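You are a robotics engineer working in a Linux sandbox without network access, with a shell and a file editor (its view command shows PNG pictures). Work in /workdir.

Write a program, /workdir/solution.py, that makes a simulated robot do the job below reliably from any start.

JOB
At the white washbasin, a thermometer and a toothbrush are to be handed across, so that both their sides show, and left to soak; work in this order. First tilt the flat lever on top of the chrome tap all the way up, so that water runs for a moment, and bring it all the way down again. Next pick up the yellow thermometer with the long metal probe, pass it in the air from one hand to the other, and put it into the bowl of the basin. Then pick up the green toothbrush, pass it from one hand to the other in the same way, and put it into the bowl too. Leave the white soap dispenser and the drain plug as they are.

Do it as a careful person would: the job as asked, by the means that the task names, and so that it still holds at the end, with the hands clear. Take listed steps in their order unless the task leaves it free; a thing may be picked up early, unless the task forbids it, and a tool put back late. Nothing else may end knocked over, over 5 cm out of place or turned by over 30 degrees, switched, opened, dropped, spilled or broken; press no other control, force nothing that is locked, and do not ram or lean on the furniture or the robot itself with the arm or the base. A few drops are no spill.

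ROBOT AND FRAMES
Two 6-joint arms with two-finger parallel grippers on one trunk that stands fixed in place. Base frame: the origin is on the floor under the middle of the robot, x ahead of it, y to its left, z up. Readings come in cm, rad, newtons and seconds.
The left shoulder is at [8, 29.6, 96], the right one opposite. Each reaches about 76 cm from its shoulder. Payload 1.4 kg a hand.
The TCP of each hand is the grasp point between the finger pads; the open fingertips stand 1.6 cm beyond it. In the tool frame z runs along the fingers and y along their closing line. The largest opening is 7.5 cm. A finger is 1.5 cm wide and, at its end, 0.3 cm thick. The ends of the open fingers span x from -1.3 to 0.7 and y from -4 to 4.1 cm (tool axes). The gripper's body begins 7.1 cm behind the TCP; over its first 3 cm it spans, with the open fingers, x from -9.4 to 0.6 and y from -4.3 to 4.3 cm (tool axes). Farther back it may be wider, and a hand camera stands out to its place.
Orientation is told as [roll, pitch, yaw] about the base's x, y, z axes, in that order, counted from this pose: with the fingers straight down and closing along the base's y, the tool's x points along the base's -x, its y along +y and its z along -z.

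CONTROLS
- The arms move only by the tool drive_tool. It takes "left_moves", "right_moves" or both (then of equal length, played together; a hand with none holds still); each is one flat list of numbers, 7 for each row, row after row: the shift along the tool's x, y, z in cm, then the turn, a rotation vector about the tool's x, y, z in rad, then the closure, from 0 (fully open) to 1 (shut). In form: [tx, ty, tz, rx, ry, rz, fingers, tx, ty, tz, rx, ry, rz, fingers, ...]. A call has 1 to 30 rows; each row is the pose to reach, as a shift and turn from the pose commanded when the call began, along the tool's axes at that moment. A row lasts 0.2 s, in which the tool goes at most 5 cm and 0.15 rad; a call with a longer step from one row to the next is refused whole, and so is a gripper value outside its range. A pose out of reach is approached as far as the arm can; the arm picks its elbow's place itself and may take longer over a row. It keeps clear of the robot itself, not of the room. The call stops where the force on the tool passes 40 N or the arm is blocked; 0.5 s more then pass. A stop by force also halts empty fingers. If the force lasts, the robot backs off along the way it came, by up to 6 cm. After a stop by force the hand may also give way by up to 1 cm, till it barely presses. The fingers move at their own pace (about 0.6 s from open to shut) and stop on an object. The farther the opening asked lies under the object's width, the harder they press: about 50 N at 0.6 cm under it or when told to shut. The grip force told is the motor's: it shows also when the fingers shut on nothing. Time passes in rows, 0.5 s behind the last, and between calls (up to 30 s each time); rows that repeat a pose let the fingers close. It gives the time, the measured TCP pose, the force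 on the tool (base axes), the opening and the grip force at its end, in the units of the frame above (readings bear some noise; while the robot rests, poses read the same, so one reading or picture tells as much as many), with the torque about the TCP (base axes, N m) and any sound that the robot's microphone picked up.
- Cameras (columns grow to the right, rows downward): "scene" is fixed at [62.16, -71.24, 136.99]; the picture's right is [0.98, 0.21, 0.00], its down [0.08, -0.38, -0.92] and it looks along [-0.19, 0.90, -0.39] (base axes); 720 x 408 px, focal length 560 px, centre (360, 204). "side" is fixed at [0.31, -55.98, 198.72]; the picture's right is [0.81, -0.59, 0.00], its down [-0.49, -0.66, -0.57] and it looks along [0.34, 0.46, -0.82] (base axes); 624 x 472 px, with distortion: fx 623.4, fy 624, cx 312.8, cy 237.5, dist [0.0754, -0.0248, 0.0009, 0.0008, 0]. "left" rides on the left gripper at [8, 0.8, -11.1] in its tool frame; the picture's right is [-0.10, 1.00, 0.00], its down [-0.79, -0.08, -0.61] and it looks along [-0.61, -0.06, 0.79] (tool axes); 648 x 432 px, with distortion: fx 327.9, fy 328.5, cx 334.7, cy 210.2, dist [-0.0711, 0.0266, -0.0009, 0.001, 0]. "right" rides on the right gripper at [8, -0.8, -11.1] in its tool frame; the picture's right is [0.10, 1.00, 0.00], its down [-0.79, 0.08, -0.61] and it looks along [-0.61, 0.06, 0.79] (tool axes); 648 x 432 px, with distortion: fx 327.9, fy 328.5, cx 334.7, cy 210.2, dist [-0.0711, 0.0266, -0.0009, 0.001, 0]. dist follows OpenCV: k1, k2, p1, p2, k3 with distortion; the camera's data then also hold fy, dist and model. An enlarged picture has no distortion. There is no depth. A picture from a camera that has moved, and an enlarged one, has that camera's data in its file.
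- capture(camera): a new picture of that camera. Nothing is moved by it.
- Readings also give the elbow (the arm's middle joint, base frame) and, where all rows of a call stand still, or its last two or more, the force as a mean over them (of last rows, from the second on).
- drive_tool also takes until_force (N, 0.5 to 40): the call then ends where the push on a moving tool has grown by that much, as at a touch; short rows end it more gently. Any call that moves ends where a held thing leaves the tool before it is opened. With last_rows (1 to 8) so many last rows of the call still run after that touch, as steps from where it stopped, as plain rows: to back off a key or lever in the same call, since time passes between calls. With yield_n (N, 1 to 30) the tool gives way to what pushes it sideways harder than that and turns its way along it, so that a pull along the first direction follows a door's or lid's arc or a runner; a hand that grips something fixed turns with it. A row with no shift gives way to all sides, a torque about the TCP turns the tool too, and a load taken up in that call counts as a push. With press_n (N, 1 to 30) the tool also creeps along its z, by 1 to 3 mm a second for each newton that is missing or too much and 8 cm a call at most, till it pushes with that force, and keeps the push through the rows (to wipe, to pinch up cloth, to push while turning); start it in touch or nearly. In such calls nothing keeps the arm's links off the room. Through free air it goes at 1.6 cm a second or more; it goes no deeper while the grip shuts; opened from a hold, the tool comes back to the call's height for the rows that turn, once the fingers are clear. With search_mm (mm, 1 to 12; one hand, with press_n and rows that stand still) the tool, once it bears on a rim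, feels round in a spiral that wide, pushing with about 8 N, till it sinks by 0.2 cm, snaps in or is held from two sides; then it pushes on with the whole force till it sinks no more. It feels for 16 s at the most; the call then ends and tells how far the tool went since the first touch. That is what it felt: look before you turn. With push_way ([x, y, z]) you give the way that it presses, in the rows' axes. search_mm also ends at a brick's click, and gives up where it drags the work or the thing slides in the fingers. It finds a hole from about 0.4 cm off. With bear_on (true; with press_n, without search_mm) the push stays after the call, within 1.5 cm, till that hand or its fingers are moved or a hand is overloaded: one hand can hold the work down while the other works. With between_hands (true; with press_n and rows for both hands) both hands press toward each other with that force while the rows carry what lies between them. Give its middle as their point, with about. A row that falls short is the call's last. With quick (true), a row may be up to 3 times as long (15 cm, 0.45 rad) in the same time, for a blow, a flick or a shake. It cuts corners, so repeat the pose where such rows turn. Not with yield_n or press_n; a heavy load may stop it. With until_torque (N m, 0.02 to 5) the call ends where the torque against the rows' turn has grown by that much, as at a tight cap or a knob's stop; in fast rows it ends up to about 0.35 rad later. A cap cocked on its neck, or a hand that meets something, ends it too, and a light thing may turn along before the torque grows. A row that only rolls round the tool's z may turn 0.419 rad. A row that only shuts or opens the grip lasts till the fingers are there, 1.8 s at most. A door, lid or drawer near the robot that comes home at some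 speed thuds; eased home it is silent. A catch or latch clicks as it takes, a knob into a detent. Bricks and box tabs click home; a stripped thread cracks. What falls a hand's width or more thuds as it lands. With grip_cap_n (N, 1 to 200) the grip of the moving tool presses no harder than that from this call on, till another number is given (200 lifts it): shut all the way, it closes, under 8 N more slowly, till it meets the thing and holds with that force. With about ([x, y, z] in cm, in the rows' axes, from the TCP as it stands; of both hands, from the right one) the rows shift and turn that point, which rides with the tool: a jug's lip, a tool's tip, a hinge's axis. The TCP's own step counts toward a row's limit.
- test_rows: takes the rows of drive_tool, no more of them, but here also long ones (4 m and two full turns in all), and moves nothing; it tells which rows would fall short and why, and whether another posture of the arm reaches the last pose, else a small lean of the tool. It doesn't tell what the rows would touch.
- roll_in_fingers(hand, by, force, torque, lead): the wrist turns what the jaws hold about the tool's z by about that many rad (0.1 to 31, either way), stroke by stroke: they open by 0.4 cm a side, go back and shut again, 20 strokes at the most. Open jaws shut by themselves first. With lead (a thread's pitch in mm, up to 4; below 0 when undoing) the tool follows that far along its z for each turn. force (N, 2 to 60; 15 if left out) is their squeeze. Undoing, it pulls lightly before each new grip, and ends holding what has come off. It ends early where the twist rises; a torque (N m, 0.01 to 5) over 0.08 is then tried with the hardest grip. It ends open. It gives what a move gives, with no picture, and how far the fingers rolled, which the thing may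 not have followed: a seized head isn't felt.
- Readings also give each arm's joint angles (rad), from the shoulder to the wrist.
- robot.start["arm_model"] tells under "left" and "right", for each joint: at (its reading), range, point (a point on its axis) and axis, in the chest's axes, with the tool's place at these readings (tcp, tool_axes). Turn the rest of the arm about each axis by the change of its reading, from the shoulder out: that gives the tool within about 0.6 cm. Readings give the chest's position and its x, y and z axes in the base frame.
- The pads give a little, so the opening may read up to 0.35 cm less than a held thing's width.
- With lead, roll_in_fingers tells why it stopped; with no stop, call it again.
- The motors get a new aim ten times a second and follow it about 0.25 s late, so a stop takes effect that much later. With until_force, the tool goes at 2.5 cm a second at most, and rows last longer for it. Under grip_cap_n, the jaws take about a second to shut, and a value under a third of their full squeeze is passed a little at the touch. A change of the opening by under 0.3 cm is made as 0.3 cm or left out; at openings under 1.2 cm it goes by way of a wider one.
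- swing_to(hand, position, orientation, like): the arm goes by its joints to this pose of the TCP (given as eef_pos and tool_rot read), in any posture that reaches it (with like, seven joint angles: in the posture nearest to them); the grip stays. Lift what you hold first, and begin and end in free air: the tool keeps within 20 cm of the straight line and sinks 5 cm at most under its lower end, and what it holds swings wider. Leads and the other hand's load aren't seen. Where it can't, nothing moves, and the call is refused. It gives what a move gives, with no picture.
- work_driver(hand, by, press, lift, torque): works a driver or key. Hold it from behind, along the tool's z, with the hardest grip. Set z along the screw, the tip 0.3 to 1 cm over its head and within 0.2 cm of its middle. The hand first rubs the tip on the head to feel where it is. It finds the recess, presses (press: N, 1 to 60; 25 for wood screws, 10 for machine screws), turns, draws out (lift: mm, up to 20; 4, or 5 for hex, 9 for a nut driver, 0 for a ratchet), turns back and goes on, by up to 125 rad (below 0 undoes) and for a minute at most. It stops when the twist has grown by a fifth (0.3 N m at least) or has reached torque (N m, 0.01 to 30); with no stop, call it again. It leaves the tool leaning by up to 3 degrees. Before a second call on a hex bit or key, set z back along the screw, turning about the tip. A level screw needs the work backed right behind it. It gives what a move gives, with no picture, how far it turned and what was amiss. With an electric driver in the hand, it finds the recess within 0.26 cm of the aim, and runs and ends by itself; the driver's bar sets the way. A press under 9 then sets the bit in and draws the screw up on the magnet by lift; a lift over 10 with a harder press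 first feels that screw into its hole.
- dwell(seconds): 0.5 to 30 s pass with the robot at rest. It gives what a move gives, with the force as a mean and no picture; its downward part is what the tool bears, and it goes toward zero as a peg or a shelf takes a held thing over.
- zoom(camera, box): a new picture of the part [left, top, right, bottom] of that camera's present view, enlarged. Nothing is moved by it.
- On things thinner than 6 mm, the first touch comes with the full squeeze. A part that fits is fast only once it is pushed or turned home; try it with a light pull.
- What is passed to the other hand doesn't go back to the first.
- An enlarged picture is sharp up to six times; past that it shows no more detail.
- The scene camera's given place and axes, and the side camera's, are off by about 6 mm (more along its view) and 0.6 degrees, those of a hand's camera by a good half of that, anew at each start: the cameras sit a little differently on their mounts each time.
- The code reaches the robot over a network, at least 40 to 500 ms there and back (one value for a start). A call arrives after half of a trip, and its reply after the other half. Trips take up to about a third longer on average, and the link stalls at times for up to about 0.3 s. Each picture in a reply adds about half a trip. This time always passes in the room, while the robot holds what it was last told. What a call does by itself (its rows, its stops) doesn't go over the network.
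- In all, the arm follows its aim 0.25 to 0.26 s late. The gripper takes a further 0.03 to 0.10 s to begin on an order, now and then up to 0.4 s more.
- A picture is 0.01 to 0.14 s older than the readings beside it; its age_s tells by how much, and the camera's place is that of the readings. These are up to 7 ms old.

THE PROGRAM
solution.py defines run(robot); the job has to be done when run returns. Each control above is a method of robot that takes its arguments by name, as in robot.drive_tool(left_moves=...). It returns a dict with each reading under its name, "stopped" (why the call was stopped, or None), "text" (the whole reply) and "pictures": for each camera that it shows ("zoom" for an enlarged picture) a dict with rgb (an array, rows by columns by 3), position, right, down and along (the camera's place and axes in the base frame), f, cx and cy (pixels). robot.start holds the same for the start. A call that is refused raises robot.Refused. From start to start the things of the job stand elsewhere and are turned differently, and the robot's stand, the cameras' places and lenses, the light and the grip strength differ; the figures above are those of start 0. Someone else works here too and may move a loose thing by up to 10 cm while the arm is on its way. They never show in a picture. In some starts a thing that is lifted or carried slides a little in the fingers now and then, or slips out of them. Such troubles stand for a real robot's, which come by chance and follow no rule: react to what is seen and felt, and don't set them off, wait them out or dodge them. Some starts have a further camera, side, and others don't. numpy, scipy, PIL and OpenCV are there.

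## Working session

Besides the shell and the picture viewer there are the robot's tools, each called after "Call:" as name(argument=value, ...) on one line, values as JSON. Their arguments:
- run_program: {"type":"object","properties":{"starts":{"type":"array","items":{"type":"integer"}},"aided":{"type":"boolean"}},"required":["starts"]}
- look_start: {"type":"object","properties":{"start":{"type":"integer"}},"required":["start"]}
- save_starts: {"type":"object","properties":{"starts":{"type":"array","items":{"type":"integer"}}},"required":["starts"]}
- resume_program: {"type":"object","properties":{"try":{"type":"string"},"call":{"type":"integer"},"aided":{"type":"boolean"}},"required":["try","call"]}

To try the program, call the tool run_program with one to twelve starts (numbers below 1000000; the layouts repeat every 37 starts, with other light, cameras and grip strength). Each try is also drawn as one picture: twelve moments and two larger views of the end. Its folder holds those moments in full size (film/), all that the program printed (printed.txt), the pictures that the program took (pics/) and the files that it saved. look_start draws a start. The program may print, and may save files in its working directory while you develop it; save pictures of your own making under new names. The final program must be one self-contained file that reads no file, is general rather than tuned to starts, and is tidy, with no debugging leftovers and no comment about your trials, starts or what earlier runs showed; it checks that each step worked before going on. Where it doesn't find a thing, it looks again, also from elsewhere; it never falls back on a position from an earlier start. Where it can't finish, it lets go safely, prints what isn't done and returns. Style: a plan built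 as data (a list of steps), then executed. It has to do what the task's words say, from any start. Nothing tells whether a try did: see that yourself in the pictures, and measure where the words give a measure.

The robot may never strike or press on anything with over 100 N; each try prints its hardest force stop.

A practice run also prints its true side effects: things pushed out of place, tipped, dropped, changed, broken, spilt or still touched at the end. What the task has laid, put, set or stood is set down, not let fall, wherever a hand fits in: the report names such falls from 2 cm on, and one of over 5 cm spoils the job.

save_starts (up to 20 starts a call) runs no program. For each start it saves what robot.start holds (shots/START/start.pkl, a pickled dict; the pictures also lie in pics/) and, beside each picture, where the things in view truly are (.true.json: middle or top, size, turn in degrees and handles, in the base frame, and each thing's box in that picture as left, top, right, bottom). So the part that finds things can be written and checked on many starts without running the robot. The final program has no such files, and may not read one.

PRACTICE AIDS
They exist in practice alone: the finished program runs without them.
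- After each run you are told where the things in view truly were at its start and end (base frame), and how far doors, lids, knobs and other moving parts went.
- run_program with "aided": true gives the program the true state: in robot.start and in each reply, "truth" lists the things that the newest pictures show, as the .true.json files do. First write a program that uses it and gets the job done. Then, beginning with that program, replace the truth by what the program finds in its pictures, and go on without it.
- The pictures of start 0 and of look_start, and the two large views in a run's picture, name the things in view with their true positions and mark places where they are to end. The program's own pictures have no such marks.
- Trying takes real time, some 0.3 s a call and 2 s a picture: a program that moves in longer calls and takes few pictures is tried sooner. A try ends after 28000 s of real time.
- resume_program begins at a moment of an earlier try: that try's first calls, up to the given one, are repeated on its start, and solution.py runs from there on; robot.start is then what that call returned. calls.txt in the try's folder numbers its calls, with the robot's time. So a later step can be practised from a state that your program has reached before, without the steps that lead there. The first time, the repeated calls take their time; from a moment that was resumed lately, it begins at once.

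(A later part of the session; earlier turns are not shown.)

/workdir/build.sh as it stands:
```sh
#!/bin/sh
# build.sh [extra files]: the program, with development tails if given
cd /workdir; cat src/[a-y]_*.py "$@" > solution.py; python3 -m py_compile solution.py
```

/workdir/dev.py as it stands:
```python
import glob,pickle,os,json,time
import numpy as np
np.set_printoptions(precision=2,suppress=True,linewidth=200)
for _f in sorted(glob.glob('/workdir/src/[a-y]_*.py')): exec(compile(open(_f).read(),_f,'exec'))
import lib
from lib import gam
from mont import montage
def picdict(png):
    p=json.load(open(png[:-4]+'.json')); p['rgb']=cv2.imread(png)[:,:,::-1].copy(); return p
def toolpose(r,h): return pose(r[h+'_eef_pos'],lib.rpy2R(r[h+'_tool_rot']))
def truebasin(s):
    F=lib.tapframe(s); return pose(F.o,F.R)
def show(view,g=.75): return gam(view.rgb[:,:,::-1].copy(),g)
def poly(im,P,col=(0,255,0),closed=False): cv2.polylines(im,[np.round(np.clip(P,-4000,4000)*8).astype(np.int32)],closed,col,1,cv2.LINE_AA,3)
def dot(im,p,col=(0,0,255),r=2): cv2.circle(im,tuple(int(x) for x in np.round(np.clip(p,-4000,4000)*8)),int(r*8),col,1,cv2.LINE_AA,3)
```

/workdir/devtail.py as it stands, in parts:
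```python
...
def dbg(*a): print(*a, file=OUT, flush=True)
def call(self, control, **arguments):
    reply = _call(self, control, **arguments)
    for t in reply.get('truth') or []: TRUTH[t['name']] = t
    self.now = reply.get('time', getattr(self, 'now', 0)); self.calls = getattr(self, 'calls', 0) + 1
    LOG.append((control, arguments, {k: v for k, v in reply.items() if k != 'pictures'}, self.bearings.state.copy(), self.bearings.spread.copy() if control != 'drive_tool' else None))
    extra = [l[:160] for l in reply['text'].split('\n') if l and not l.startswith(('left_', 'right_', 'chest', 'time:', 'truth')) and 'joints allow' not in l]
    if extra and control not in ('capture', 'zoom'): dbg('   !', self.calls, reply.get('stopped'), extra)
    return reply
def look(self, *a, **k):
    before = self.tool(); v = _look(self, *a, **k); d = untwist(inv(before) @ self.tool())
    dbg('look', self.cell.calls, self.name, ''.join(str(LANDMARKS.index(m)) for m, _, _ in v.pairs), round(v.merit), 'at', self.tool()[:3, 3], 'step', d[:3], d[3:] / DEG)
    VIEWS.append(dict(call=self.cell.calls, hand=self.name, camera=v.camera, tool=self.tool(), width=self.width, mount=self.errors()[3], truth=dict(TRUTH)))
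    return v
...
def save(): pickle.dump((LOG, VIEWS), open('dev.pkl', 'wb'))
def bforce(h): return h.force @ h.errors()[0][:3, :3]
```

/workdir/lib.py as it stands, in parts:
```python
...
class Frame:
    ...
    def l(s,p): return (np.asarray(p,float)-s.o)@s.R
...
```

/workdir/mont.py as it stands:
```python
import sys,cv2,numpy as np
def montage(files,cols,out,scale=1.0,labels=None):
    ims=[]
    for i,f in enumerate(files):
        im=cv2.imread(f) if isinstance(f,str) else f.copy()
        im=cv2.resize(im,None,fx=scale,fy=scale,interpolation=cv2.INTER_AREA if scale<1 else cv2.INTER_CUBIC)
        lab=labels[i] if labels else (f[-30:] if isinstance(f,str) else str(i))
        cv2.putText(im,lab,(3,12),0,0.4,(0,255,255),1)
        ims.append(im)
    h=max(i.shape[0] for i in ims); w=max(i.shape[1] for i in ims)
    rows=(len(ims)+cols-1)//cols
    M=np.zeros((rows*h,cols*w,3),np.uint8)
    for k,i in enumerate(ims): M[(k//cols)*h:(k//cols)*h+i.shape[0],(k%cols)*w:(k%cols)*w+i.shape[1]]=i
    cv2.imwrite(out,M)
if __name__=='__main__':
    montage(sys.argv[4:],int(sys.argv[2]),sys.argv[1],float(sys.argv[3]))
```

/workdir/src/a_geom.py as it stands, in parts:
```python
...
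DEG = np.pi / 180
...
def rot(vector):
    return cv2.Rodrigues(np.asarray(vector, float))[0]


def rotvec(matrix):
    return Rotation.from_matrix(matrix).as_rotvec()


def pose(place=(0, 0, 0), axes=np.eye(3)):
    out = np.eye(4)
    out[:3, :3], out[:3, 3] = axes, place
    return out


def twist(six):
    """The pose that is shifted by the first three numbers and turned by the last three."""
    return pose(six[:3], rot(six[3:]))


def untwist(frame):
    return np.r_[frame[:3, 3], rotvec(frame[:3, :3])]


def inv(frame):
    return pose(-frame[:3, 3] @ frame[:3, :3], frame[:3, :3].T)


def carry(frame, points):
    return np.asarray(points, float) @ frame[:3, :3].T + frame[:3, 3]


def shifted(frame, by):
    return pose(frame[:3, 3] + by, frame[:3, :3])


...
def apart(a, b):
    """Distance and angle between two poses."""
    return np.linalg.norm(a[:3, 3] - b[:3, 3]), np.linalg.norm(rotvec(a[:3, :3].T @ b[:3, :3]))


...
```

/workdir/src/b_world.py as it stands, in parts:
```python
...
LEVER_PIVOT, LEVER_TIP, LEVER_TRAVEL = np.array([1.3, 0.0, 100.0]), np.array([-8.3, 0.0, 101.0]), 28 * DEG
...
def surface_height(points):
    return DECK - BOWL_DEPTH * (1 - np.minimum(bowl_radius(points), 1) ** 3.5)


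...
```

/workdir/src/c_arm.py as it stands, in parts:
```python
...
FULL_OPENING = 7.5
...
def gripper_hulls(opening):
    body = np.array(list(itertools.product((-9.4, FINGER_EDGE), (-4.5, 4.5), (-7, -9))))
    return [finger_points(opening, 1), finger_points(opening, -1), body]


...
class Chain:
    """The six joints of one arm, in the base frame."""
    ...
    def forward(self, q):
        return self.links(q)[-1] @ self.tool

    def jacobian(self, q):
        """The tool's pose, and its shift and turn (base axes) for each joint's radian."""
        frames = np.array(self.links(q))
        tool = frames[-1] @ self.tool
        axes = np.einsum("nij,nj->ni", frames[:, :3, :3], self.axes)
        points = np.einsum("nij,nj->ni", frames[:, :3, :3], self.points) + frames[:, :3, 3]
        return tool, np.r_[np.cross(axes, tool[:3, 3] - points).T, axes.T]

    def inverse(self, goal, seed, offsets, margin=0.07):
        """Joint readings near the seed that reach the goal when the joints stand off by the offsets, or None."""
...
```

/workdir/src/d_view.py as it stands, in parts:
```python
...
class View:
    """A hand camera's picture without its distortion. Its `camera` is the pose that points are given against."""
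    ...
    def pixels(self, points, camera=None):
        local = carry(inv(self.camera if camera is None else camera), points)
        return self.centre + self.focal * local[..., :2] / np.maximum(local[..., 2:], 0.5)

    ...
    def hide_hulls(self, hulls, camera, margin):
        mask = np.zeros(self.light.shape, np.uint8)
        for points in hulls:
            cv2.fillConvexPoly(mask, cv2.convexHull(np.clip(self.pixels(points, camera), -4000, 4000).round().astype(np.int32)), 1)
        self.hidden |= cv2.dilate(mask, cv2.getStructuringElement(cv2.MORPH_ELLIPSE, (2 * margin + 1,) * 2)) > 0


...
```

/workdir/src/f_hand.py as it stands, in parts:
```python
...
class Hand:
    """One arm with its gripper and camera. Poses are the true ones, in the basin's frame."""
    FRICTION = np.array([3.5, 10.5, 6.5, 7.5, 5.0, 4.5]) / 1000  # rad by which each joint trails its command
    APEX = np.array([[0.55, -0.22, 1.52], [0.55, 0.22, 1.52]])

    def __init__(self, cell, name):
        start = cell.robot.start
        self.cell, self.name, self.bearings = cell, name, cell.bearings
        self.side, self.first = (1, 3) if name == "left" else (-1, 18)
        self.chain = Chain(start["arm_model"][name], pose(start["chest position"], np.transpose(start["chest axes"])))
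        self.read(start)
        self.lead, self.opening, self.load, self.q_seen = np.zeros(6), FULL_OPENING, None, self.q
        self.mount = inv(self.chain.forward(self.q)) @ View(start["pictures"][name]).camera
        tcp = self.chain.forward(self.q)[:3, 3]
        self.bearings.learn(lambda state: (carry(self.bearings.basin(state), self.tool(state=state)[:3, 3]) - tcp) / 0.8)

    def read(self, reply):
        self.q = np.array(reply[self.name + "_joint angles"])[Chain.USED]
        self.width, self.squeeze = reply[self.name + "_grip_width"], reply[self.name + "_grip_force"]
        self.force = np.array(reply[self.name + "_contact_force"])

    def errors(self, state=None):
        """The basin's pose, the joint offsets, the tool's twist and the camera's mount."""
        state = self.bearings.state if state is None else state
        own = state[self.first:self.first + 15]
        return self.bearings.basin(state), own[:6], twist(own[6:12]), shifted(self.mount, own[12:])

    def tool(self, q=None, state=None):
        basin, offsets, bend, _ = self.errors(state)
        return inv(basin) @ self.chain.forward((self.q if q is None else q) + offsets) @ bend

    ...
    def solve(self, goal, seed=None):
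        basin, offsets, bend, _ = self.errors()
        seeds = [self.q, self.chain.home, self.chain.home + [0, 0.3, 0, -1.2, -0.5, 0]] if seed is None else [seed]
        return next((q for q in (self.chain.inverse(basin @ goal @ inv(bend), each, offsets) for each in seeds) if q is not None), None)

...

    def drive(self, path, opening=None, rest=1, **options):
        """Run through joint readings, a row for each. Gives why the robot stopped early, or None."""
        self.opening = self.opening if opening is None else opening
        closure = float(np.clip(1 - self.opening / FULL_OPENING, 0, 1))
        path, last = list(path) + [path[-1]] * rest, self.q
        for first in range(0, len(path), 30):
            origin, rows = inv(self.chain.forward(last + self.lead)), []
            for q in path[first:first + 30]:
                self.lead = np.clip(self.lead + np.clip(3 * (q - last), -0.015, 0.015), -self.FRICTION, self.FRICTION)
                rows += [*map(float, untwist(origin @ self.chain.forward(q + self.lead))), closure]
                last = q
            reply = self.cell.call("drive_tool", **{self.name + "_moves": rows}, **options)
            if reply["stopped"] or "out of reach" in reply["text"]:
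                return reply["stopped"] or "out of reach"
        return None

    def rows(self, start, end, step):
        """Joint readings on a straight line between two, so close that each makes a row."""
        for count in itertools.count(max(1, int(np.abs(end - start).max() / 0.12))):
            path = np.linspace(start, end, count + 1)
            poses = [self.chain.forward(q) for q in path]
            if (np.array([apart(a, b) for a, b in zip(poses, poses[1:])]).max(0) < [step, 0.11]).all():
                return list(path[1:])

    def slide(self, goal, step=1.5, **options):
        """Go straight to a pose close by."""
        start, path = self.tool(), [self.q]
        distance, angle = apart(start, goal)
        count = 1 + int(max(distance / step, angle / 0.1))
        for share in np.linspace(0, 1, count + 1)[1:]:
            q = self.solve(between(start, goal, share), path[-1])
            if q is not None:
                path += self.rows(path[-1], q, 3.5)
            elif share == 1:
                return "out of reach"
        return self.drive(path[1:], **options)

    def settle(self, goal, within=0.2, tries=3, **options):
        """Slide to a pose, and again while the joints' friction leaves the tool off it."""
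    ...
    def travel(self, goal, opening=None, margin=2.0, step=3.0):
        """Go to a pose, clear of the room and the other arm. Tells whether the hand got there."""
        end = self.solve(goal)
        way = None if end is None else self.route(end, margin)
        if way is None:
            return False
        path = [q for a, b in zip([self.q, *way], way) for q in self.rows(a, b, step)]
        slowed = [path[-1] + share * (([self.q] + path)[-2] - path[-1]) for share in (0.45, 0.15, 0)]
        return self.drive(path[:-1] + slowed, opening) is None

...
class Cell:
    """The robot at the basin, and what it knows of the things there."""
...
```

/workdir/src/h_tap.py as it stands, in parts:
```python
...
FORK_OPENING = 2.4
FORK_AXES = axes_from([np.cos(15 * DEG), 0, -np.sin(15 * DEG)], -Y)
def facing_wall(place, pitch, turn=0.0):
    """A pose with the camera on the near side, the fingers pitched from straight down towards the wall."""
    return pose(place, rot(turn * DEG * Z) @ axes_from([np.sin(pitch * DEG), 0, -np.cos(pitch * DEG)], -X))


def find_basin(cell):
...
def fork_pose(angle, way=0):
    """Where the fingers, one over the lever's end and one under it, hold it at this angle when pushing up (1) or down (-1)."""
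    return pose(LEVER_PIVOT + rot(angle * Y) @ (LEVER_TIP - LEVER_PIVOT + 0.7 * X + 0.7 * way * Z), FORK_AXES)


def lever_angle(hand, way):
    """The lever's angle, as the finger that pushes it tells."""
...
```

Call:
run_program(starts=[1,12], aided=true)

```text
start 1: the program ran to its end; ended at 65 s after 68 calls; force stops 0; side effects: none; picture: runs/006_start1/film.png
truly, at the start (base frame, cm): basin tap lever middle [65.4, 1.8, 100.6], turned to -0.0 degrees (shut 0.0, open 28.0); bath thermometer middle [58.4, 13.8, 86.3], turned 129.0 degrees; washbasin middle [55.2, -8.9, 79.8], turned 45.0 degrees; toothbrush middle [53.2, 9.7, 86.6], turned 135.0 degrees; toilet roll middle [38.9, 28.3, 67.7], turned 45.0 degrees; washstand upper drawer middle [46.8, -17.2, 67.9], slid to 0.0 (shut 0.0, open 26.0); flush plate small button middle [31.8, 43.7, 103.8], slid to -0.0 (shut 0.0, open 0.3); pop-up plug middle [55.5, -11.0, 77.7], slid to 0.0 (shut 0.0, open 1.4); bath thermometer button middle [63.5, 7.6, 87.3], slid to -0.0 (shut 0.0, open 0.3); flush plate large button middle [24.9, 50.5, 103.8], slid to -0.0 (shut 0.0, open 0.3); basin tap collar middle [66.6, 3.0, 98.9], turned to -0.0 degrees (shut -45.0, open 45.0)
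truly, at the end (base frame, cm): basin tap lever middle [65.4, 1.8, 100.6], turned to 0.0 degrees (shut 0.0, open 28.0); bath thermometer middle [58.4, 13.8, 86.3], turned 129.0 degrees; washbasin middle [55.2, -8.9, 79.8], turned 45.0 degrees; toothbrush middle [53.2, 9.7, 86.6], turned 135.0 degrees; basin tap collar middle [66.6, 3.0, 98.9], turned to -0.4 degrees (shut -45.0, open 45.0); bath thermometer button middle [63.5, 7.6, 87.3], slid to -0.0 (shut 0.0, open 0.3); toilet roll middle [38.9, 28.3, 67.7], turned 45.0 degrees; pop-up plug middle [55.5, -11.0, 77.6], slid to 0.01 (shut 0.0, open 1.4); flush plate small button middle [31.8, 43.7, 103.8], slid to -0.0 (shut 0.0, open 0.3); hand soap dispenser middle [85.5, -13.2, 92.9], turned 45.0 degrees; flush plate large button middle [24.9, 50.5, 103.8], slid to -0.0 (shut 0.0, open 0.3); washstand upper drawer middle [46.8, -17.2, 67.9], slid to 0.0 (shut 0.0, open 26.0)
truly, parts that move: basin tap lever turns from 0 (shut) to 28 (open) degrees: -0 at the start, -0 to 28 on the way, 0 at the end; washstand upper drawer slides from 0 (shut) to 260 (open) mm: 0 at the start, 0 to 0 on the way, 0 at the end; flush plate small button slides from 0 (shut) to 3 (open) mm: -0 at the start, -0 to -0 on the way, -0 at the end; pop-up plug slides from 0 (shut) to 14 (open) mm: 0 at the start, 0 to 0.1 on the way, 0.1 at the end; bath thermometer button slides from 0 (shut) to 3 (open) mm: -0 at the start, -0 to -0 on the way, -0 at the end; flush plate large button slides from 0 (shut) to 3 (open) mm: -0 at the start, -0 to -0 on the way, -0 at the end; basin tap collar turns from -45 (shut) to 45 (open) degrees: -0 at the start, -0.4 to -0 on the way, -0.4 at the end; white hand soap dispenser pump slides from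 0 (shut) to 14 (open) mm: -0 at the start, -0 to -0 on the way, -0 at the end

start 12: the program ran to its end; ended at 70 s after 65 calls; force stops 0; side effects: none; picture: runs/006_start12/film.png
truly, at the start (base frame, cm): basin tap lever middle [68.9, -1.8, 100.6], turned to -0.0 degrees (shut 0.0, open 28.0); bath thermometer middle [64.8, 7.5, 86.3], turned -22.0 degrees; washbasin middle [58.8, -12.4, 79.8], turned 45.0 degrees; toothbrush middle [56.7, 6.3, 86.6], turned 135.0 degrees; toilet roll middle [42.4, 24.7, 67.7], turned 45.0 degrees; bath thermometer button middle [57.4, 10.5, 87.3], slid to -0.0 (shut 0.0, open 0.3); flush plate small button middle [35.3, 40.1, 103.8], slid to -0.0 (shut 0.0, open 0.3); washstand upper drawer middle [50.3, -20.8, 67.9], slid to 0.0 (shut 0.0, open 26.0); pop-up plug middle [59.0, -14.5, 77.7], slid to 0.0 (shut 0.0, open 1.4); flush plate large button middle [28.5, 47.0, 103.8], slid to -0.0 (shut 0.0, open 0.3); basin tap collar middle [70.1, -0.6, 98.9], turned to -0.0 degrees (shut -45.0, open 45.0)
truly, at the end (base frame, cm): basin tap lever middle [68.9, -1.8, 100.6], turned to -0.0 degrees (shut 0.0, open 28.0); bath thermometer middle [64.8, 7.5, 86.3], turned -22.0 degrees; washbasin middle [58.8, -12.4, 79.8], turned 45.0 degrees; toothbrush middle [56.7, 6.3, 86.6], turned 135.0 degrees; basin tap collar middle [70.1, -0.6, 98.9], turned to -1.4 degrees (shut -45.0, open 45.0); toilet roll middle [42.4, 24.7, 67.7], turned 45.0 degrees; pop-up plug middle [59.0, -14.5, 77.6], slid to 0.01 (shut 0.0, open 1.4); bath thermometer button middle [57.4, 10.5, 87.3], slid to -0.0 (shut 0.0, open 0.3); flush plate small button middle [35.3, 40.1, 103.8], slid to -0.0 (shut 0.0,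 open 0.3); hand soap dispenser middle [89.0, -16.6, 92.9], turned 45.0 degrees; flush plate large button middle [28.5, 47.0, 103.8], slid to -0.0 (shut 0.0, open 0.3); white hand soap dispenser pump middle [89.8, -17.1, 102.7], slid to -0.0 (shut 0.0, open 1.4); washstand upper drawer middle [50.3, -20.8, 67.9], slid to 0.0 (shut 0.0, open 26.0)
truly, parts that move: basin tap lever turns from 0 (shut) to 28 (open) degrees: -0 at the start, -0 to 28 on the way, -0 at the end; bath thermometer button slides from 0 (shut) to 3 (open) mm: -0 at the start, -0 to -0 on the way, -0 at the end; flush plate small button slides from 0 (shut) to 3 (open) mm: -0 at the start, -0 to -0 on the way, -0 at the end; washstand upper drawer slides from 0 (shut) to 260 (open) mm: 0 at the start, 0 to 0 on the way, 0 at the end; pop-up plug slides from 0 (shut) to 14 (open) mm: 0 at the start, 0 to 0.1 on the way, 0.1 at the end; flush plate large button slides from 0 (shut) to 3 (open) mm: -0 at the start, -0 to -0 on the way, -0 at the end; basin tap collar turns from -45 (shut) to 45 (open) degrees: -0 at the start, -1.4 to 0.4 on the way, -1.4 at the end; white hand soap dispenser pump slides from 0 (shut) to 14 (open) mm: -0 at the start, -0 to -0 on the way, -0 at the end
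```

```bash
cd /workdir && cat runs/006_start1/dbg.txt; cat runs/006_start12/dbg.txt | cut -c1-150
cat >> dev.py <<'E'
def devviews(run):
    LOG,V=pickle.load(open(run+'/dev.pkl','rb')); out=[]
    for d in V:
        f=glob.glob(f"{run}/pics/{d['call']:03d}_{d['hand']}.png")
        if f: v=View(picdict(f[0])); v.camera=d['camera']; v.hide_hulls(gripper_hulls(d['width']),d['mount'],7); v.d=d; v.png=f[0]; out.append(v)
    return out
E
cat > t19.py <<'E'
from dev import *
ims=[]
for s in(1,12):
  for v in devviews(f'runs/006_start{s}')[1:]:
    im=show(v); a=v.d['truth']['basin tap lever']['now']*DEG
    P=LEVER_PIVOT+(np.array([[-8.3,-1.25,101],[-8.3,1.25,101],[0,1.25,101],[0,-1.25,101]])-LEVER_PIVOT)@rot(a*Y).T
    for p in v.pixels(P): dot(im,p,(0,0,255),1)
    ims.append(im[:280,200:560])
montage(ims,6,'v/a.png',.85)
E
python3 t19.py
```

```text
look 3 right 123456 47 at [-33.02  -2.52 106.77] step [-0.39 -2.5  -0.78] [ 1.13 -2.44 -1.52]
True
look 5 right 123567 56 at [-16.04   0.81 103.5 ] step [-0.88  0.14 -0.66] [ 0.18  1.15 -0.1 ]
look 9 right 123567 59 at [-11.55  -0.18 102.23] step [ 0.08  0.02 -0.1 ] [-0.09  0.01 -0.2 ]
[ 0.04  0.04 -0.05]
[-0.09  0.   -0.14] [-4.8   1.18 -1.7 ]
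look 13 right 123567 50 at [ -7.74  -0.14 100.65] step [0.14 0.21 0.  ] [-0.16 -0.01 -0.09]
1 0 est -4.9 true -0.0 collar -0.0 F [-1.7   0.02 -4.2 ] p [ -7.47   0.08 100.93] rot [ 0.42  0.74 -0.07] 2.4 None
1 1 est -0.2 true 0.4 collar -0.0 F [ 2.11 -0.6  -3.4 ] p [ -7.67  -0.06 101.77] rot [0.12 0.06 0.07] 2.4 None
1 2 est 0.7 true 0.4 collar 0.0 F [-0.22 -0.35 -3.9 ] p [ -7.53   0.07 101.85] rot [ 0.44  1.61 -0.11] 2.4 None
1 3 est 0.9 true 0.5 collar -0.0 F [-4.51  1.34 -4.4 ] p [ -7.51   0.09 101.9 ] rot [ 0.86  1.6  -0.1 ] 2.43 None
1 4 est 3.4 true 3.1 collar -0.0 F [ 1.77  0.04 -4.3 ] p [ -7.41  -0.09 102.31] rot [ 0.56  1.26 -0.05] 2.43 None
1 5 est 6.4 true 6.1 collar 0.0 F [-2.76 -0.03 -4.7 ] p [ -7.21   0.01 102.77] rot [0.32 0.68 0.07] 2.43 None
1 6 est 11.0 true 10.8 collar 0.0 F [-3.4  -0.66 -4.8 ] p [ -6.99   0.1  103.51] rot [-0.11  0.1  -0.31] 2.43 None
1 7 est 15.8 true 15.6 collar -0.0 F [-4.3   1.12 -3.3 ] p [ -6.74  -0.02 104.24] rot [-0.    0.13 -0.09] 2.43 None
1 8 est 20.7 true 19.9 collar -0.0 F [-7.47  1.67 -3.9 ] p [ -6.46   0.01 104.84] rot [ 0.48  0.82 -0.03] 2.43 None
1 9 est 28.4 true 28.0 collar -0.0 F [-3.83 -0.65 -2.4 ] p [ -5.86   0.   105.6 ] rot [ 0.25  0.54 -0.13] 2.43 None
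1 10 est 29.0 true 28.0 collar -0.0 F [-1.99 -0.68 -7.  ] p [ -5.92  -0.11 105.74] rot [ 0.39  0.91 -0.25] 2.43 None
1 11 est 28.9 true 28.0 collar -0.0 F [-1.27 -0.12 -8.6 ] p [ -5.93  -0.09 105.76] rot [ 0.69  1.66 -0.19] 2.43 None
look 38 right 2367 44 at [ -5.88  -0.09 105.53] step [-0.    0.2   0.12] [-0.22  0.06 -0.02]
-1 0 est 35.6 true 28.0 collar -0.1 F [ 3.59 -1.11 -2.4 ] p [ -5.95  -0.15 105.39] rot [-0.49 -1.15 -0.06] 2.43 None
-1 1 est 35.9 true 28.0 collar -0.1 F [ 6.34 -1.65 -2.5 ] p [ -6.3    0.1  105.53] rot [-0.61 -2.05  0.31] 2.43 None
-1 2 est 35.3 true 28.0 collar -0.1 F [-2.6   1.24 -3.  ] p [ -6.35  -0.15 105.46] rot [-0.79 -1.78  0.14] 2.43 None
-1 3 est 34.8 true 28.0 collar -0.1 F [-1.9   0.66 -0.9 ] p [ -6.25   0.15 105.39] rot [-0.62 -1.35  0.43] 2.4 None
-1 4 est 34.7 true 28.0 collar -0.1 F [-1.12  1.01 -0.1 ] p [ -6.3   -0.   105.39] rot [-0.7  -1.32  0.04] 2.4 None
-1 5 est 34.5 true 28.0 collar -0.1 F [-1.12  0.44  0.7 ] p [ -6.31  -0.   105.36] rot [-0.68 -1.27  0.04] 2.4 None
-1 6 est 33.6 true 28.0 collar -0.1 F [0.   0.28 1.7 ] p [ -6.32   0.04 105.18] rot [-0.16 -1.01  0.05] 2.4 None
-1 7 est 27.6 true 28.0 collar -0.1 F [-0.42  0.29  0.  ] p [ -6.4    0.03 104.27] rot [-0.46 -0.09  0.1 ] 2.4 None
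-1 8 est 25.2 true 27.8 collar -0.1 F [ 5.28 -1.85  1.4 ] p [ -6.64  -0.04 103.97] rot [-0.65 -1.56  0.13] 2.4 None
-1 9 est 23.7 true 25.8 collar -0.1 F [ 7.05 -1.66 -0.3 ] p [ -7.1    0.02 103.82] rot [-0.35 -0.84  0.25] 2.4 None
-1 10 est 23.8 true 25.8 collar -0.1 F [ 2.25 -0.6   3.1 ] p [ -7.11   0.   103.84] rot [-0.45 -1.03  0.02] 2.4 None
-1 11 est 22.1 true 24.9 collar -0.1 F [0.93 0.48 4.7 ] p [ -7.17  -0.01 103.58] rot [-0.53 -1.18 -0.1 ] 2.43 None
look 63 right 23567 42 at [ -7.1    0.19 103.96] step [-0.2  -0.39 -0.02] [ 0.61 -0.46 -0.05]
[-4.15  1.68  3.3 ]
look 68 right 12567 51 at [-13.73   0.02  99.78] step [-0.07  0.03  0.05] [-0.16  0.17  0.11]
0.0
look 3 right 123456 51 at [-33.18   2.36 105.94] step [ 0.38  2.57 -0.13] [-0.91  0.66  0.25]
True
look 5 right 123567 57 at [-15.31   0.01 102.8 ] step [0.32 0.22 0.12] [-0.73 -0.14 -0.43]
look 7 right 123567 58 at [-11.49   0.16 101.96] step [-0.23  0.01  0.05] [-0.07  0.03  0.03]
[-0.04  0.05 -0.13]
[0.15 0.02 0.1 ] [-1.7   0.56  0.2 ]
look 10 right 123567 48 at [ -7.56  -0.25 101.21] step [ 0.26 -0.08 -0.14] [-0.17  0.07 -0.25]
1 0 est -2.3 true -0.0 collar -0.0 F [ 0.07  0.35 -5.1 ] p [ -7.46  -0.08 101.38] rot [0.3  0.89 0.02] 2.44 None
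1 1 est 1.9 true 0.5 collar -0.0 F [-2.26  0.58 -3.4 ] p [ -7.52   0.06 102.08] rot [0.36 0.59 0.02] 2.44 None
1 2 est 2.0 true 0.5 collar 0.0 F [-2.62  0.09 -3.9 ] p [ -7.46   0.14 102.09] rot [0.74 1.49 0.03] 2.46 None
1 3 est 2.6 true 0.6 collar 0.0 F [-1.2   0.08 -2.5 ] p [ -7.44   0.03 102.2 ] rot [ 0.78  1.52 -0.28] 2.46 None
1 4 est 3.4 true 2.1 collar 0.0 F [-4.45  1.09 -4.5 ] p [ -7.39   0.06 102.34] rot [ 0.81  1.34 -0.13] 2.46 None
1 5 est 8.0 true 5.7 collar 0.0 F [-3.03  1.65 -4.  ] p [ -7.21   0.05 103.05] rot [ 0.32  0.41 -0.05] 2.46 None
1 6 est 12.2 true 10.2 collar 0.0 F [-1.98  0.44 -3.5 ] p [ -6.99  -0.03 103.73] rot [0.23 0.27 0.19] 2.46 None
1 7 est 20.3 true 18.8 collar 0.0 F [-5.71  2.37 -3.5 ] p [ -6.54   0.03 104.78] rot [-0.19 -0.43 -0.1 ] 2.46 None
1 8 est 28.8 true 26.6 collar 0.0 F [-8.68  3.38 -3.1 ] p [ -6.03  -0.05 105.76] rot [ 0.    0.11 -0.09] 2.46 None
1 9 est 29.4 true 28.0 collar 0.0 F [-8.26  2.81 -5.4 ] p [ -5.97  -0.07 105.89] rot [ 0.75  1.67 -0.4 ] 2.49 None
1 10 est 31.4 true 28.0 collar 0.0 F [-8.11  3.38 -7.6 ] p [ -5.93  -0.02 106.17] rot [ 0.55  1.34 -0.21] 2.51 None
   ! 33 stopped in row 2 (right hand): the arm was blocked (hand on something outside); the commanded pose is now the measured one ['stops so far: 1',
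1 11 est 23.3 true 28.0 collar 0.0 F [-0.28 -0.28 -0.4 ] p [ -6.24  -0.16 105.18] rot [ 1.62  3.26 -0.8 ] 2.44 stopped in row 2 (right hand): the arm 
look 35 right 2367 42 at [ -6.05  -0.15 105.33] step [-0.02 -0.2   0.13] [ 0.23  0.02 -0.02]
   ! 36 None ['stops so far: 1']
-1 0 est 30.9 true 28.0 collar 0.0 F [ 3.32 -0.24  0.6 ] p [ -6.23  -0.11 104.72] rot [-0.5  -0.61 -0.03] 2.44 None
   ! 38 None ['stops so far: 1']
-1 1 est 29.6 true 27.4 collar 0.0 F [ 6.7  -2.53  0.8 ] p [ -6.51  -0.14 104.59] rot [-0.74 -1.85  0.07] 2.44 None
   ! 40 None ['stops so far: 1']
-1 2 est 27.3 true 25.6 collar 0.0 F [ 6.98 -3.09  2.5 ] p [ -6.85  -0.05 104.33] rot [-0.59 -0.79 -0.08] 2.46 None
   ! 42 None ['stops so far: 1']
-1 3 est 26.8 true 25.2 collar 0.0 F [ 3.03 -1.51  3.4 ] p [ -6.88  -0.04 104.24] rot [-0.78 -1.2  -0.08] 2.46 None
   ! 44 None ['stops so far: 1']
-1 4 est 25.9 true 24.6 collar 0.0 F [ 3.17 -0.94  5.  ] p [ -6.92   0.04 104.09] rot [-0.47 -1.15  0.2 ] 2.46 None
   ! 46 None ['stops so far: 1']
-1 5 est 18.5 true 17.8 collar 0.0 F [1.28 0.56 3.2 ] p [ -6.97  -0.07 102.88] rot [0.1  0.41 0.13] 2.46 None
   ! 48 None ['stops so far: 1']
-1 6 est 12.9 true 12.2 collar 0.0 F [ 3.39 -0.73  4.  ] p [ -7.33   0.   102.1 ] rot [-0.28 -0.33 -0.16] 2.46 None
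   ! 50 None ['stops so far: 1']
-1 7 est 10.2 true 9.5 collar 0.0 F [ 1.34 -0.65  3.8 ] p [ -7.52   0.04 101.78] rot [-0.28 -0.73 -0.03] 2.46 None
   ! 52 None ['stops so far: 1']
-1 8 est 6.4 true 5.7 collar 0.0 F [ 1.27 -0.15  5.1 ] p [ -7.73   0.01 101.32] rot [-0.34 -0.63 -0.11] 2.46 None
   ! 54 None ['stops so far: 1']
-1 9 est 0.8 true -0.0 collar 0.0 F [-2.89  1.65  5.  ] p [ -7.7    0.17 100.6 ] rot [-0.32 -0.54  0.13] 2.49 None
   ! 56 None ['stops so far: 1']
-1 10 est 0.1 true -0.0 collar 0.0 F [-4.01  2.22  5.4 ] p [ -7.51   0.07 100.46] rot [-0.74 -1.8   0.56] 2.49 None
   ! 58 None ['stops so far: 1']
-1 11 est -0.3 true -0.0 collar 0.0 F [-1.41  0.72  6.2 ] p [ -7.46   0.19 100.42] rot [-0.85 -1.67  0.54] 2.49 None
look 60 right 123567 49 at [ -7.54   0.09 100.51] step [ 0.1  -0.07 -0.1 ] [ 0.04 -0.09 -0.31]
   ! 61 None ['stops so far: 1']
   ! 62 None ['stops so far: 1']
   ! 63 None ['stops so far: 1']
[ 5.98 -3.52  3.2 ]
   ! 64 None ['stops so far: 1']
look 65 right 123567 57 at [-13.82   0.35  99.36] step [-0.28  0.13  0.11] [-0.25 -0.16  0.1 ]
-0.0
```

View /workdir/v/a.png

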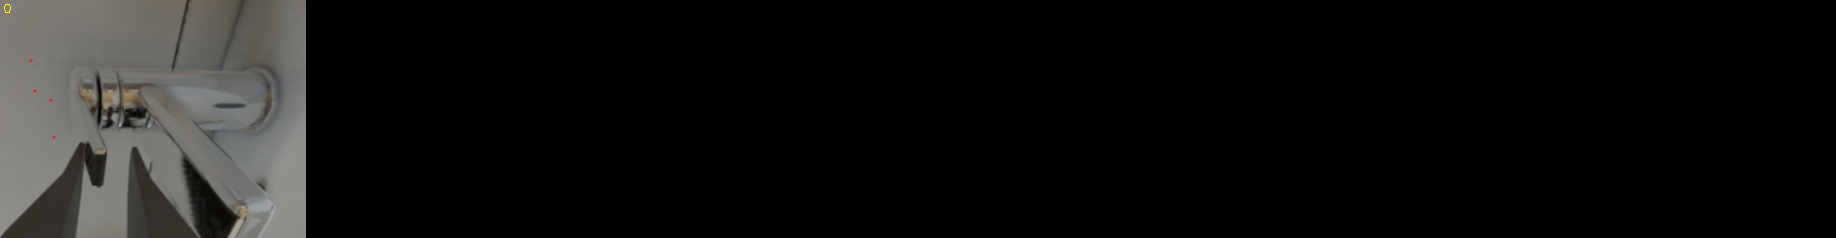

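```bash
cd /workdir && python3 - <<'E'
s=open('dev.py').read()
a=s.index('def devviews')
s=s[:a]+'''def devviews(run):
    LOG,V=pickle.load(open(run+'/dev.pkl','rb')); out=[]; fs=sorted(f for f in glob.glob(run+'/pics/*.png') if not os.path.basename(f).startswith('000'))
    caps=[i+1 for i,l in enumerate(LOG) if l[0] in('capture','zoom')]
    for d in V:
        f=fs[caps.index(d['call'])]; v=View(picdict(f)); v.camera=d['camera']; v.hide_hulls(gripper_hulls(d['width']),d['mount'],7); v.d=d; v.png=f; out.append(v)
    return out
'''
open('dev.py','w').write(s)
E
python3 t19.py
cat > t20.py <<'E'
from dev import *
import sys
run=sys.argv[1]; s=int(run.split('start')[1]); h=sys.argv[2]
LOG,V=pickle.load(open(run+'/dev.pkl','rb')); st=pickle.load(open(f'shots/{s%37}/start.pkl','rb')); cmd=toolpose(st,h); B=truebasin(s)[:3,:3]
ch=Chain(st['arm_model'][h],pose(st['chest position'],np.array(st['chest axes']).T))
for i,(c,a,r,*_) in enumerate(LOG):
    if h+'_moves' in a:
        cmd=cmd@twist(np.array(a[h+'_moves'][-7:-1])); m=toolpose(r,h); q=np.array(r[h+'_joint angles'])[Chain.USED]; qc=ch.inverse(cmd,q,0,0)
        print(i+1,r['time'],len(a[h+'_moves'])//7,'m',m[:3,3]@B,'cmd-m',(cmd[:3,3]-m[:3,3])@B,(rotvec(cmd[:3,:3]@m[:3,:3].T)@B/DEG).round(1),'dq',None if qc is None else ((qc-q)*1000).round(),'F',(np.array(r[h+'_contact_force'])@B).round(1),r['stopped'] or '')
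        if r['stopped']: cmd=m
E
python3 t20.py runs/006_start1 right | cut -c1-200
```

```text
1 1.5 4 m [  6.59 -48.96  96.41] cmd-m [ 0.1  -0.16  0.64] [-0.7 -0.7 -0. ] dq [ -0.  -8. -19.  10.  -0.  -1.] F [ 1.1  0.6 -1.9] 
2 4.9 13 m [ 15.97 -47.37 105.95] cmd-m [0.02 0.08 0.54] [-0.7 -0.9  0.8] dq [  1. -13.  -2.  -2.  -6. -11.] F [ 1.4 -1.4  0.8] 
4 10.8 19 m [ 33.79 -45.18 102.02] cmd-m [-0.01  0.12 -0.62] [-0.   0.5  0.4] dq [ 1. 11.  7. -7. -4. -5.] F [-0.5 -1.3  2.6] 
6 14.1 5 m [ 38.35 -45.9  100.27] cmd-m [ 0.17  0.23 -0.22] [0.4 0.6 0.6] dq [  3.   6. -12.  19.  -9.  -0.] F [-4.8  2.3 -0.4] 
7 15.2 2 m [ 38.37 -45.99 100.27] cmd-m [0.07 0.18 0.91] [-0.4 -0.8  0.2] dq [  3. -13.  -6.   3.  -0.  -1.] F [-0.8 -0.2 -1.6] 
8 16.3 2 m [ 38.35 -46.06 100.81] cmd-m [-0.16  0.23  0.81] [-0.3 -1.2  0.1] dq [  2. -19.  12. -16.  -2.   4.] F [ 3.3 -2.3 -1.2] 
10 18.5 2 m [ 39.35 -45.84 100.97] cmd-m [ 0.23  0.16 -0.07] [-0.1 -0.3 -0.1] dq [  6.   9.  -4. -13.   9.   2.] F [-8.   2.5 -0.1] 
11 19.6 2 m [ 39.48 -45.79 100.27] cmd-m [ 0.14  0.06 -0.57] [0.1 0.6 0.2] dq [ 2. 13. -5.  1. -1. -2.] F [-1.3  0.1  1.4] 
12 20.9 3 m [ 42.16 -45.83  99.31] cmd-m [ 0.23  0.14 -0.58] [ 0.3  0.5 -0.1] dq [ 5. 14. -8.  4.  5.  4.] F [-4.8  1.1 -1.7] 
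14 23.0 2 m [ 42.43 -45.57  99.63] cmd-m [0.06 0.04 1.07] [-0.4 -1.  -0.1] dq [  2. -15.  -5.   1.   1.   1.] F [-1.7  0.  -4.2] 
16 24.4 2 m [ 42.27 -45.82 100.48] cmd-m [ 0.04 -0.04  1.72] [-0.9 -1.4  0.2] dq [ -2. -20. -15.   9.  -3.  -8.] F [ 2.1 -0.6 -3.4] 
18 25.9 2 m [ 42.39 -45.57 100.51] cmd-m [0.32 0.05 2.67] [-1.5 -3.   0.1] dq [  4. -23. -20. -13.   2.  -6.] F [-0.2 -0.4 -3.9] 
20 27.3 2 m [ 42.41 -45.58 100.56] cmd-m [0.61 0.05 3.99] [-2.  -5.5  0.6] dq [  2. -26. -27. -48.  -7.  -5.] F [-4.5  1.3 -4.4] 
22 28.8 2 m [ 42.5  -45.79 101.02] cmd-m [0.67 0.16 4.6 ] [-3.  -6.7  0.7] dq [  4. -29. -23. -72.  -7. -12.] F [ 1.8  0.1 -4.3] 
24 30.3 2 m [ 42.73 -45.66 101.51] cmd-m [0.63 0.15 5.1 ] [-3.4 -7.4  0.3] dq [  7. -34. -24. -79.   5. -13.] F [-2.8 -0.1 -4.7] 
26 31.7 2 m [ 42.94 -45.69 102.22] cmd-m [0.5  0.21 5.  ] [-3.1 -6.6  0.7] dq [  3. -36. -29. -58.  -4. -13.] F [-3.4 -0.7 -4.8] 
28 33.2 2 m [ 43.2  -45.73 102.9 ] cmd-m [0.57 0.06 4.69] [-2.6 -6.4  1. ] dq [ -0. -27. -34. -56. -15. -10.] F [-4.3  1.1 -3.3] 
30 34.6 2 m [ 43.44 -45.66 103.43] cmd-m [0.96 0.19 4.2 ] [-2.7 -6.6  1. ] dq [  6.  -9. -36. -74.  -8. -10.] F [-7.5  1.6 -3.9] 
32 36.1 2 m [ 44.05 -45.76 104.32] cmd-m [0.93 0.25 4.22] [-3.3 -7.   0.9] dq [  6.  -9. -31. -89.  -5. -17.] F [-3.8 -0.7 -2.4] 
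34 37.5 2 m [ 44.02 -45.74 104.38] cmd-m [0.67 0.49 6.31] [-4.  -8.8  1.4] dq [  8. -37. -38. -87. -13. -19.] F [-2.  -0.7 -7. ] 
36 39.1 2 m [ 44.   -45.71 104.48] cmd-m [0.58 0.76 7.77] [ -4.6 -10.8   1.7] dq [  10.  -53.  -38. -106.  -18.  -21.] F [-1.3 -0.1 -8.6] 
39 41.3 2 m [ 43.93 -45.91 104.3 ] cmd-m [0.21 0.51 6.52] [-4.2 -9.8  1.6] dq [   2.  -51.   -7. -121.  -22.  -18.] F [ 3.6 -1.1 -2.4] 
41 42.8 2 m [ 43.61 -45.67 104.44] cmd-m [0.21 0.34 5.35] [-3.6 -7.7  1.2] dq [  1. -41. -13. -87. -17. -18.] F [ 6.4 -1.6 -2.5] 
43 44.2 2 m [ 43.61 -45.81 104.37] cmd-m [0.39 0.06 3.54] [-2.6 -4.8  0.5] dq [  4. -19. -27. -43.  -1. -17.] F [-2.6  1.2 -3. ] 
45 45.7 2 m [ 43.67 -45.55 104.31] cmd-m [0.49 0.33 2.05] [-1.3 -2.9  0.4] dq [  9.  -6. -21. -28.   5.  -6.] F [-1.9  0.6 -0.9] 
47 47.1 2 m [ 43.61 -45.73 104.27] cmd-m [0.21 0.   0.76] [-0.5 -1.3 -0.1] dq [  2.  -0.  -7. -15.   4.  -2.] F [-1.1  1.  -0.1] 
49 48.5 2 m [ 43.59 -45.74 104.24] cmd-m [ 0.07 -0.   -0.2 ] [ 0.1 -0.   0. ] dq [-1.  5. -0. -4. -1.  2.] F [-1.1  0.4  0.7] 
51 50.0 2 m [ 43.56 -45.75 103.99] cmd-m [-0.06  0.07 -0.93] [0.3 1.  0.2] dq [-2.  9. 10.  1. -4. -2.] F [0.  0.3 1.7] 
53 51.4 2 m [ 43.48 -45.74 103.16] cmd-m [-0.21  0.02 -0.96] [0.2 1.1 0.1] dq [-3.  5. 14.  2. -5. -4.] F [-0.4  0.3  0. ] 
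55 52.9 2 m [ 43.27 -45.79 102.98] cmd-m [-0.53  0.09 -0.43] [1.  1.2 0.1] dq [ -4. -16.  18.  19.  -7.   7.] F [ 5.3 -1.8  1.4] 
57 54.4 2 m [ 42.83 -45.69 102.77] cmd-m [-0.7   0.08 -1.09] [ 1.4  2.4 -0.3] dq [ -3. -12.  17.  39.  -1.   9.] F [ 7.1 -1.6 -0.3] 
59 55.9 2 m [ 42.81 -45.65 102.7 ] cmd-m [-0.63 -0.02 -2.62] [ 1.7  3.6 -0.7] dq [-0. 12. 26. 28.  8. 10.] F [ 2.3 -0.6  3.1] 
61 57.3 2 m [ 42.77 -45.68 102.53] cmd-m [-0.79  0.05 -4.  ] [ 2.5  5.7 -0.6] dq [-1. 26. 23. 55.  5. 11.] F [0.9 0.5 4.7] 
64 60.2 4 m [ 42.16 -45.79  99.91] cmd-m [-0.93 -0.05 -3.98] [ 2.5  5.9 -0.8] dq [-5. 28. 18. 63.  6.  8.] F [-0.8  0.8  4.3] 
65 61.3 2 m [ 42.2  -45.85  99.89] cmd-m [-0.85 -0.18 -4.14] [ 3.2  6.5 -1.2] dq [-5. 34.  1. 85. 10. 17.] F [-4.7  2.6  3.6] 
66 62.5 2 m [ 42.28 -45.91  99.82] cmd-m [-0.97 -0.18 -4.38] [ 3.2  6.8 -1.1] dq [-5. 35.  4. 84. 10. 17.] F [-4.2  1.6  3.3] 
67 64.2 5 m [ 35.94 -45.98  98.41] cmd-m [-0.31  0.03  0.03] [0.4 0.5 0.2] dq [ -4. -11.   1.  20.  -9.  -0.] F [ 3.1 -1.3 -0.8] 
```

View /workdir/v/a.png

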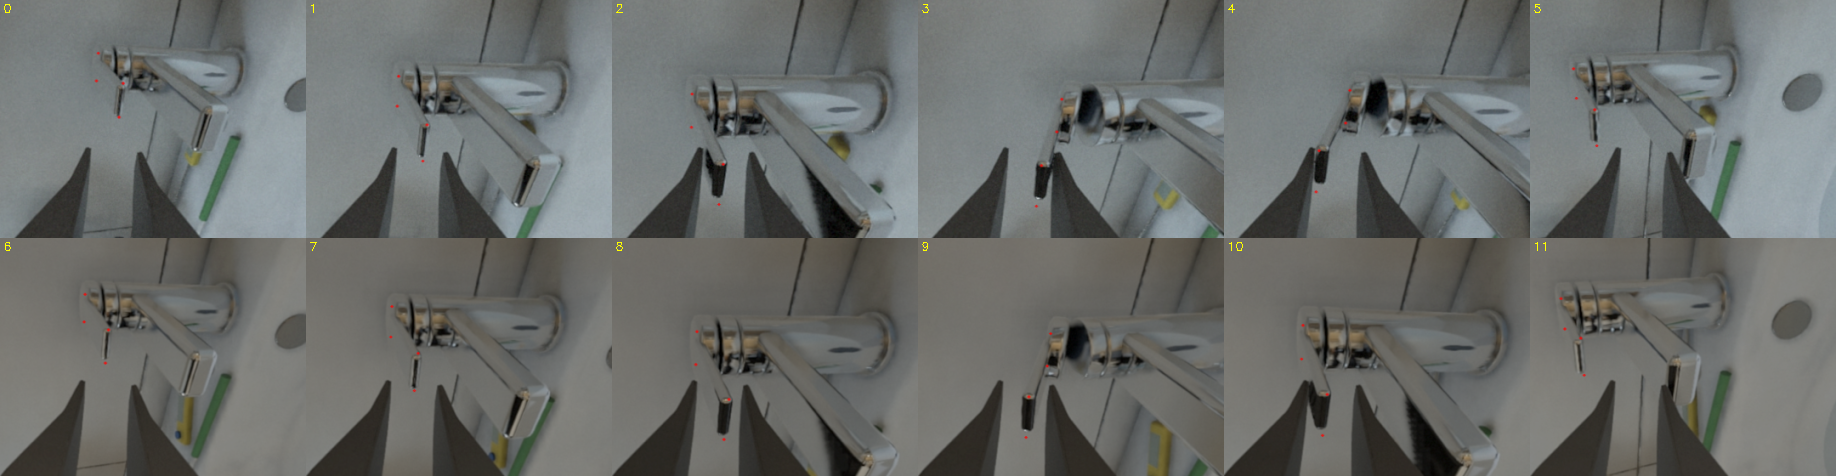

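```bash
cd /workdir
python3 - <<'E'
s=open('src/f_hand.py').read()
a=s.index("    def drive(self"); b=s.index("    def rows(self")
s=s[:a]+'''    def strain(self, q, force):
        """How far the joints' commands must lie beyond these readings for the tool to push with a force."""
        return (self.errors()[0][:3, :3] @ force) @ self.chain.jacobian(q)[1][:3] / self.STIFFNESS

    def drive(self, path, opening=None, push=None, rest=1):
        """Run through joint readings, a row for each. Gives why the robot stopped early, or None.

        With a push (N), the tool ends up pressing that hard on what it meets. Without, what the command is off by stays.
        """
        self.opening = self.opening if opening is None else opening
        closure = float(np.clip(1 - self.opening / FULL_OPENING, 0, 1))
        extra, last, aims = self.aim - self.q - self.lead, self.q, []
        path = list(path)
        for index in itertools.count():
            q = path[min(index, len(path) - 1)]
            self.lead = np.clip(self.lead + 3 * (q - last), -self.FRICTION, self.FRICTION)
            lacking = np.zeros(6) if push is None else self.strain(q, push) - extra
            size = apart(self.chain.forward(q), self.chain.forward(q + lacking))
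            share = 1 / max(1, size[0] / 1.0, size[1] / 0.025)
            extra, last = extra + share * lacking, q
            aims.append(q + self.lead + extra)
            if index >= len(path) - 1 and share == 1:
                break
        aims += aims[-1:] * rest
        for first in range(0, len(aims), 30):
            origin, part = inv(self.chain.forward(self.aim)), aims[first:first + 30]
            rows = [float(number) for aim in part for number in (*untwist(origin @ self.chain.forward(aim)), closure)]
            reply = self.cell.call("drive_tool", **{self.name + "_moves": rows})
            self.aim = part[-1]
            if reply["stopped"] or "out of reach" in reply["text"]:
                self.aim, self.lead = self.q, np.zeros(6)
                return reply["stopped"] or "out of reach"
        return None

'''+s[b:]
s=s.replace("""    APEX = np""","""    STIFFNESS = np.array([8000, 8000, 8000, 1000, 1000, 1000])  # N cm for each rad
    APEX = np""")
s=s.replace("self.lead, self.opening, self.load, self.q_seen = np.zeros(6), FULL_OPENING, None, self.q","self.aim, self.q_seen, self.lead, self.opening, self.load = self.q, self.q, np.zeros(6), FULL_OPENING, None")
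s=s.replace("[step, 0.11]","[step, 0.1]").replace("self.rows(path[-1], q, 3.5)","self.rows(path[-1], q, 3.0)").replace("angle / 0.1))","angle / 0.09))")
s=s.replace("return self.drive(path[:-1] + slowed, opening) is None","return self.drive(path[:-1] + slowed, opening, push=np.zeros(3)) is None")
open('src/f_hand.py','w').write(s)
E
cat >> src/h_tap.py <<'E'


def swing_lever(hand, way):
    """Push the lever up (1) or down (-1), harder each time, till it stands at its stop and gives no more."""
    end = LEVER_TRAVEL if way > 0 else 0.0
    angle = lever_angle(hand, way)
    for force in (2.5, 4, 5.5, 7, 8.5, 8.5, 8.5):
        aim = angle + np.clip(end - angle, -(10 - force) * 4 * DEG, (10 - force) * 4 * DEG)
        stopped = hand.slide(fork_pose(aim, way), step=0.6, push=way * force * rot(aim * Y) @ Z)
        before, angle = angle, lever_angle(hand, way)
        if way * (angle - end) > 9 * DEG:
            break
        if way * (angle - end) > -3 * DEG and (abs(angle - before) < 1.3 * DEG or stopped):
            return True
    return False
E
cat > x2.py <<'E'
def run(robot):
    try: go(robot)
    finally: save()
def go(robot):
    c=Cell(robot); h=c.right; find_basin(c)
    now=lambda:TRUTH['basin tap lever']['now']
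    dbg(h.travel(shifted(fork_pose(0),-7*FORK_AXES[:,2]),FORK_OPENING)); h.look()
    h.settle(shifted(fork_pose(0),-3.5*FORK_AXES[:,2]))
    h.slide(fork_pose(0)); dbg(h.tool()[:3,3]-fork_pose(0)[:3,3],bforce(h))
    sl=h.slide
    def slide(goal,**k):
        st=sl(goal,**k); c.call('capture',camera='right'); w=np.sign(k['push'][2])
        dbg('push',k['push'],'est',round(lever_angle(h,w or 1)/DEG,1),'true',now(),TRUTH['basin tap collar']['now'],'F',bforce(h),'p',h.tool()[:3,3],'rot',rotvec(h.tool()[:3,:3]@FORK_AXES.T)/DEG,st); return st
    h.slide=slide
    dbg(swing_lever(h,1)); dbg(swing_lever(h,-1))
    h.slide(fork_pose(0),push=np.zeros(3)); h.slide=sl
    h.slide(shifted(fork_pose(0),-8*FORK_AXES[:,2])); h.look(); dbg(now(),h.tool()[:3,3]-shifted(fork_pose(0),-8*FORK_AXES[:,2])[:3,3])
    # probe the bowl
    dbg(h.travel(facing_wall([-24,2,94],15),0.)); h.look()
    first=lib_first=TRUTH['basin tap collar']['centre'][0]<68
    pts=[(-20,4),(-20,8),(-20,12),(-20,15),(-20,18),(-20,21),(-20,23.5),(-24,2),(-27,2),(-29.5,2),(-32,2),(-34,2),(-27,10),(-27,16),(-30,16),(-30,20)] if first else [(-13,6),(-11,6),(-9,6),(-7.5,6),(-13,13),(-10,13),(-13,18),(-20,-8),(-20,-12),(-20,-15),(-20,-18),(-20,-21),(-27,-10),(-24,-2),(-27,-16)]
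    for u,v in pts:
        z=float(surface_height(np.array([u,v,0.])))
        R=facing_wall([0,0,0],8 if u<-15 else 22)[:3,:3]
        def at(z): return pose(np.array([u,v,z])-1.6*R[:,2],R)
        if h.solve(at(z)) is None or h.solve(at(min(z+5,89))) is None: dbg('unreachable',u,v); continue
        h.slide(shifted(h.tool(),max(0,89-h.tool()[2,3])*Z),step=3,push=np.zeros(3)); h.slide(at(min(z+5,89)),step=3); h.look(); h.settle(at(min(z+4,88)))
        for k in range(6):
            zz=carry(h.tool(),[0,0,1.6])[2]-2.0; h.slide(at(zz),step=.7); tip=carry(h.tool(),[0,0,1.6])
            if tip[2]-zz>.9: break
        dbg('PROBE',u,v,'tip',tip,'guess',round(z,1),'F',bforce(h))
    h.slide(shifted(h.tool(),6*Z),step=3,push=np.zeros(3))
E
./build.sh devtail.py x2.py
```

```text
(no output)
```

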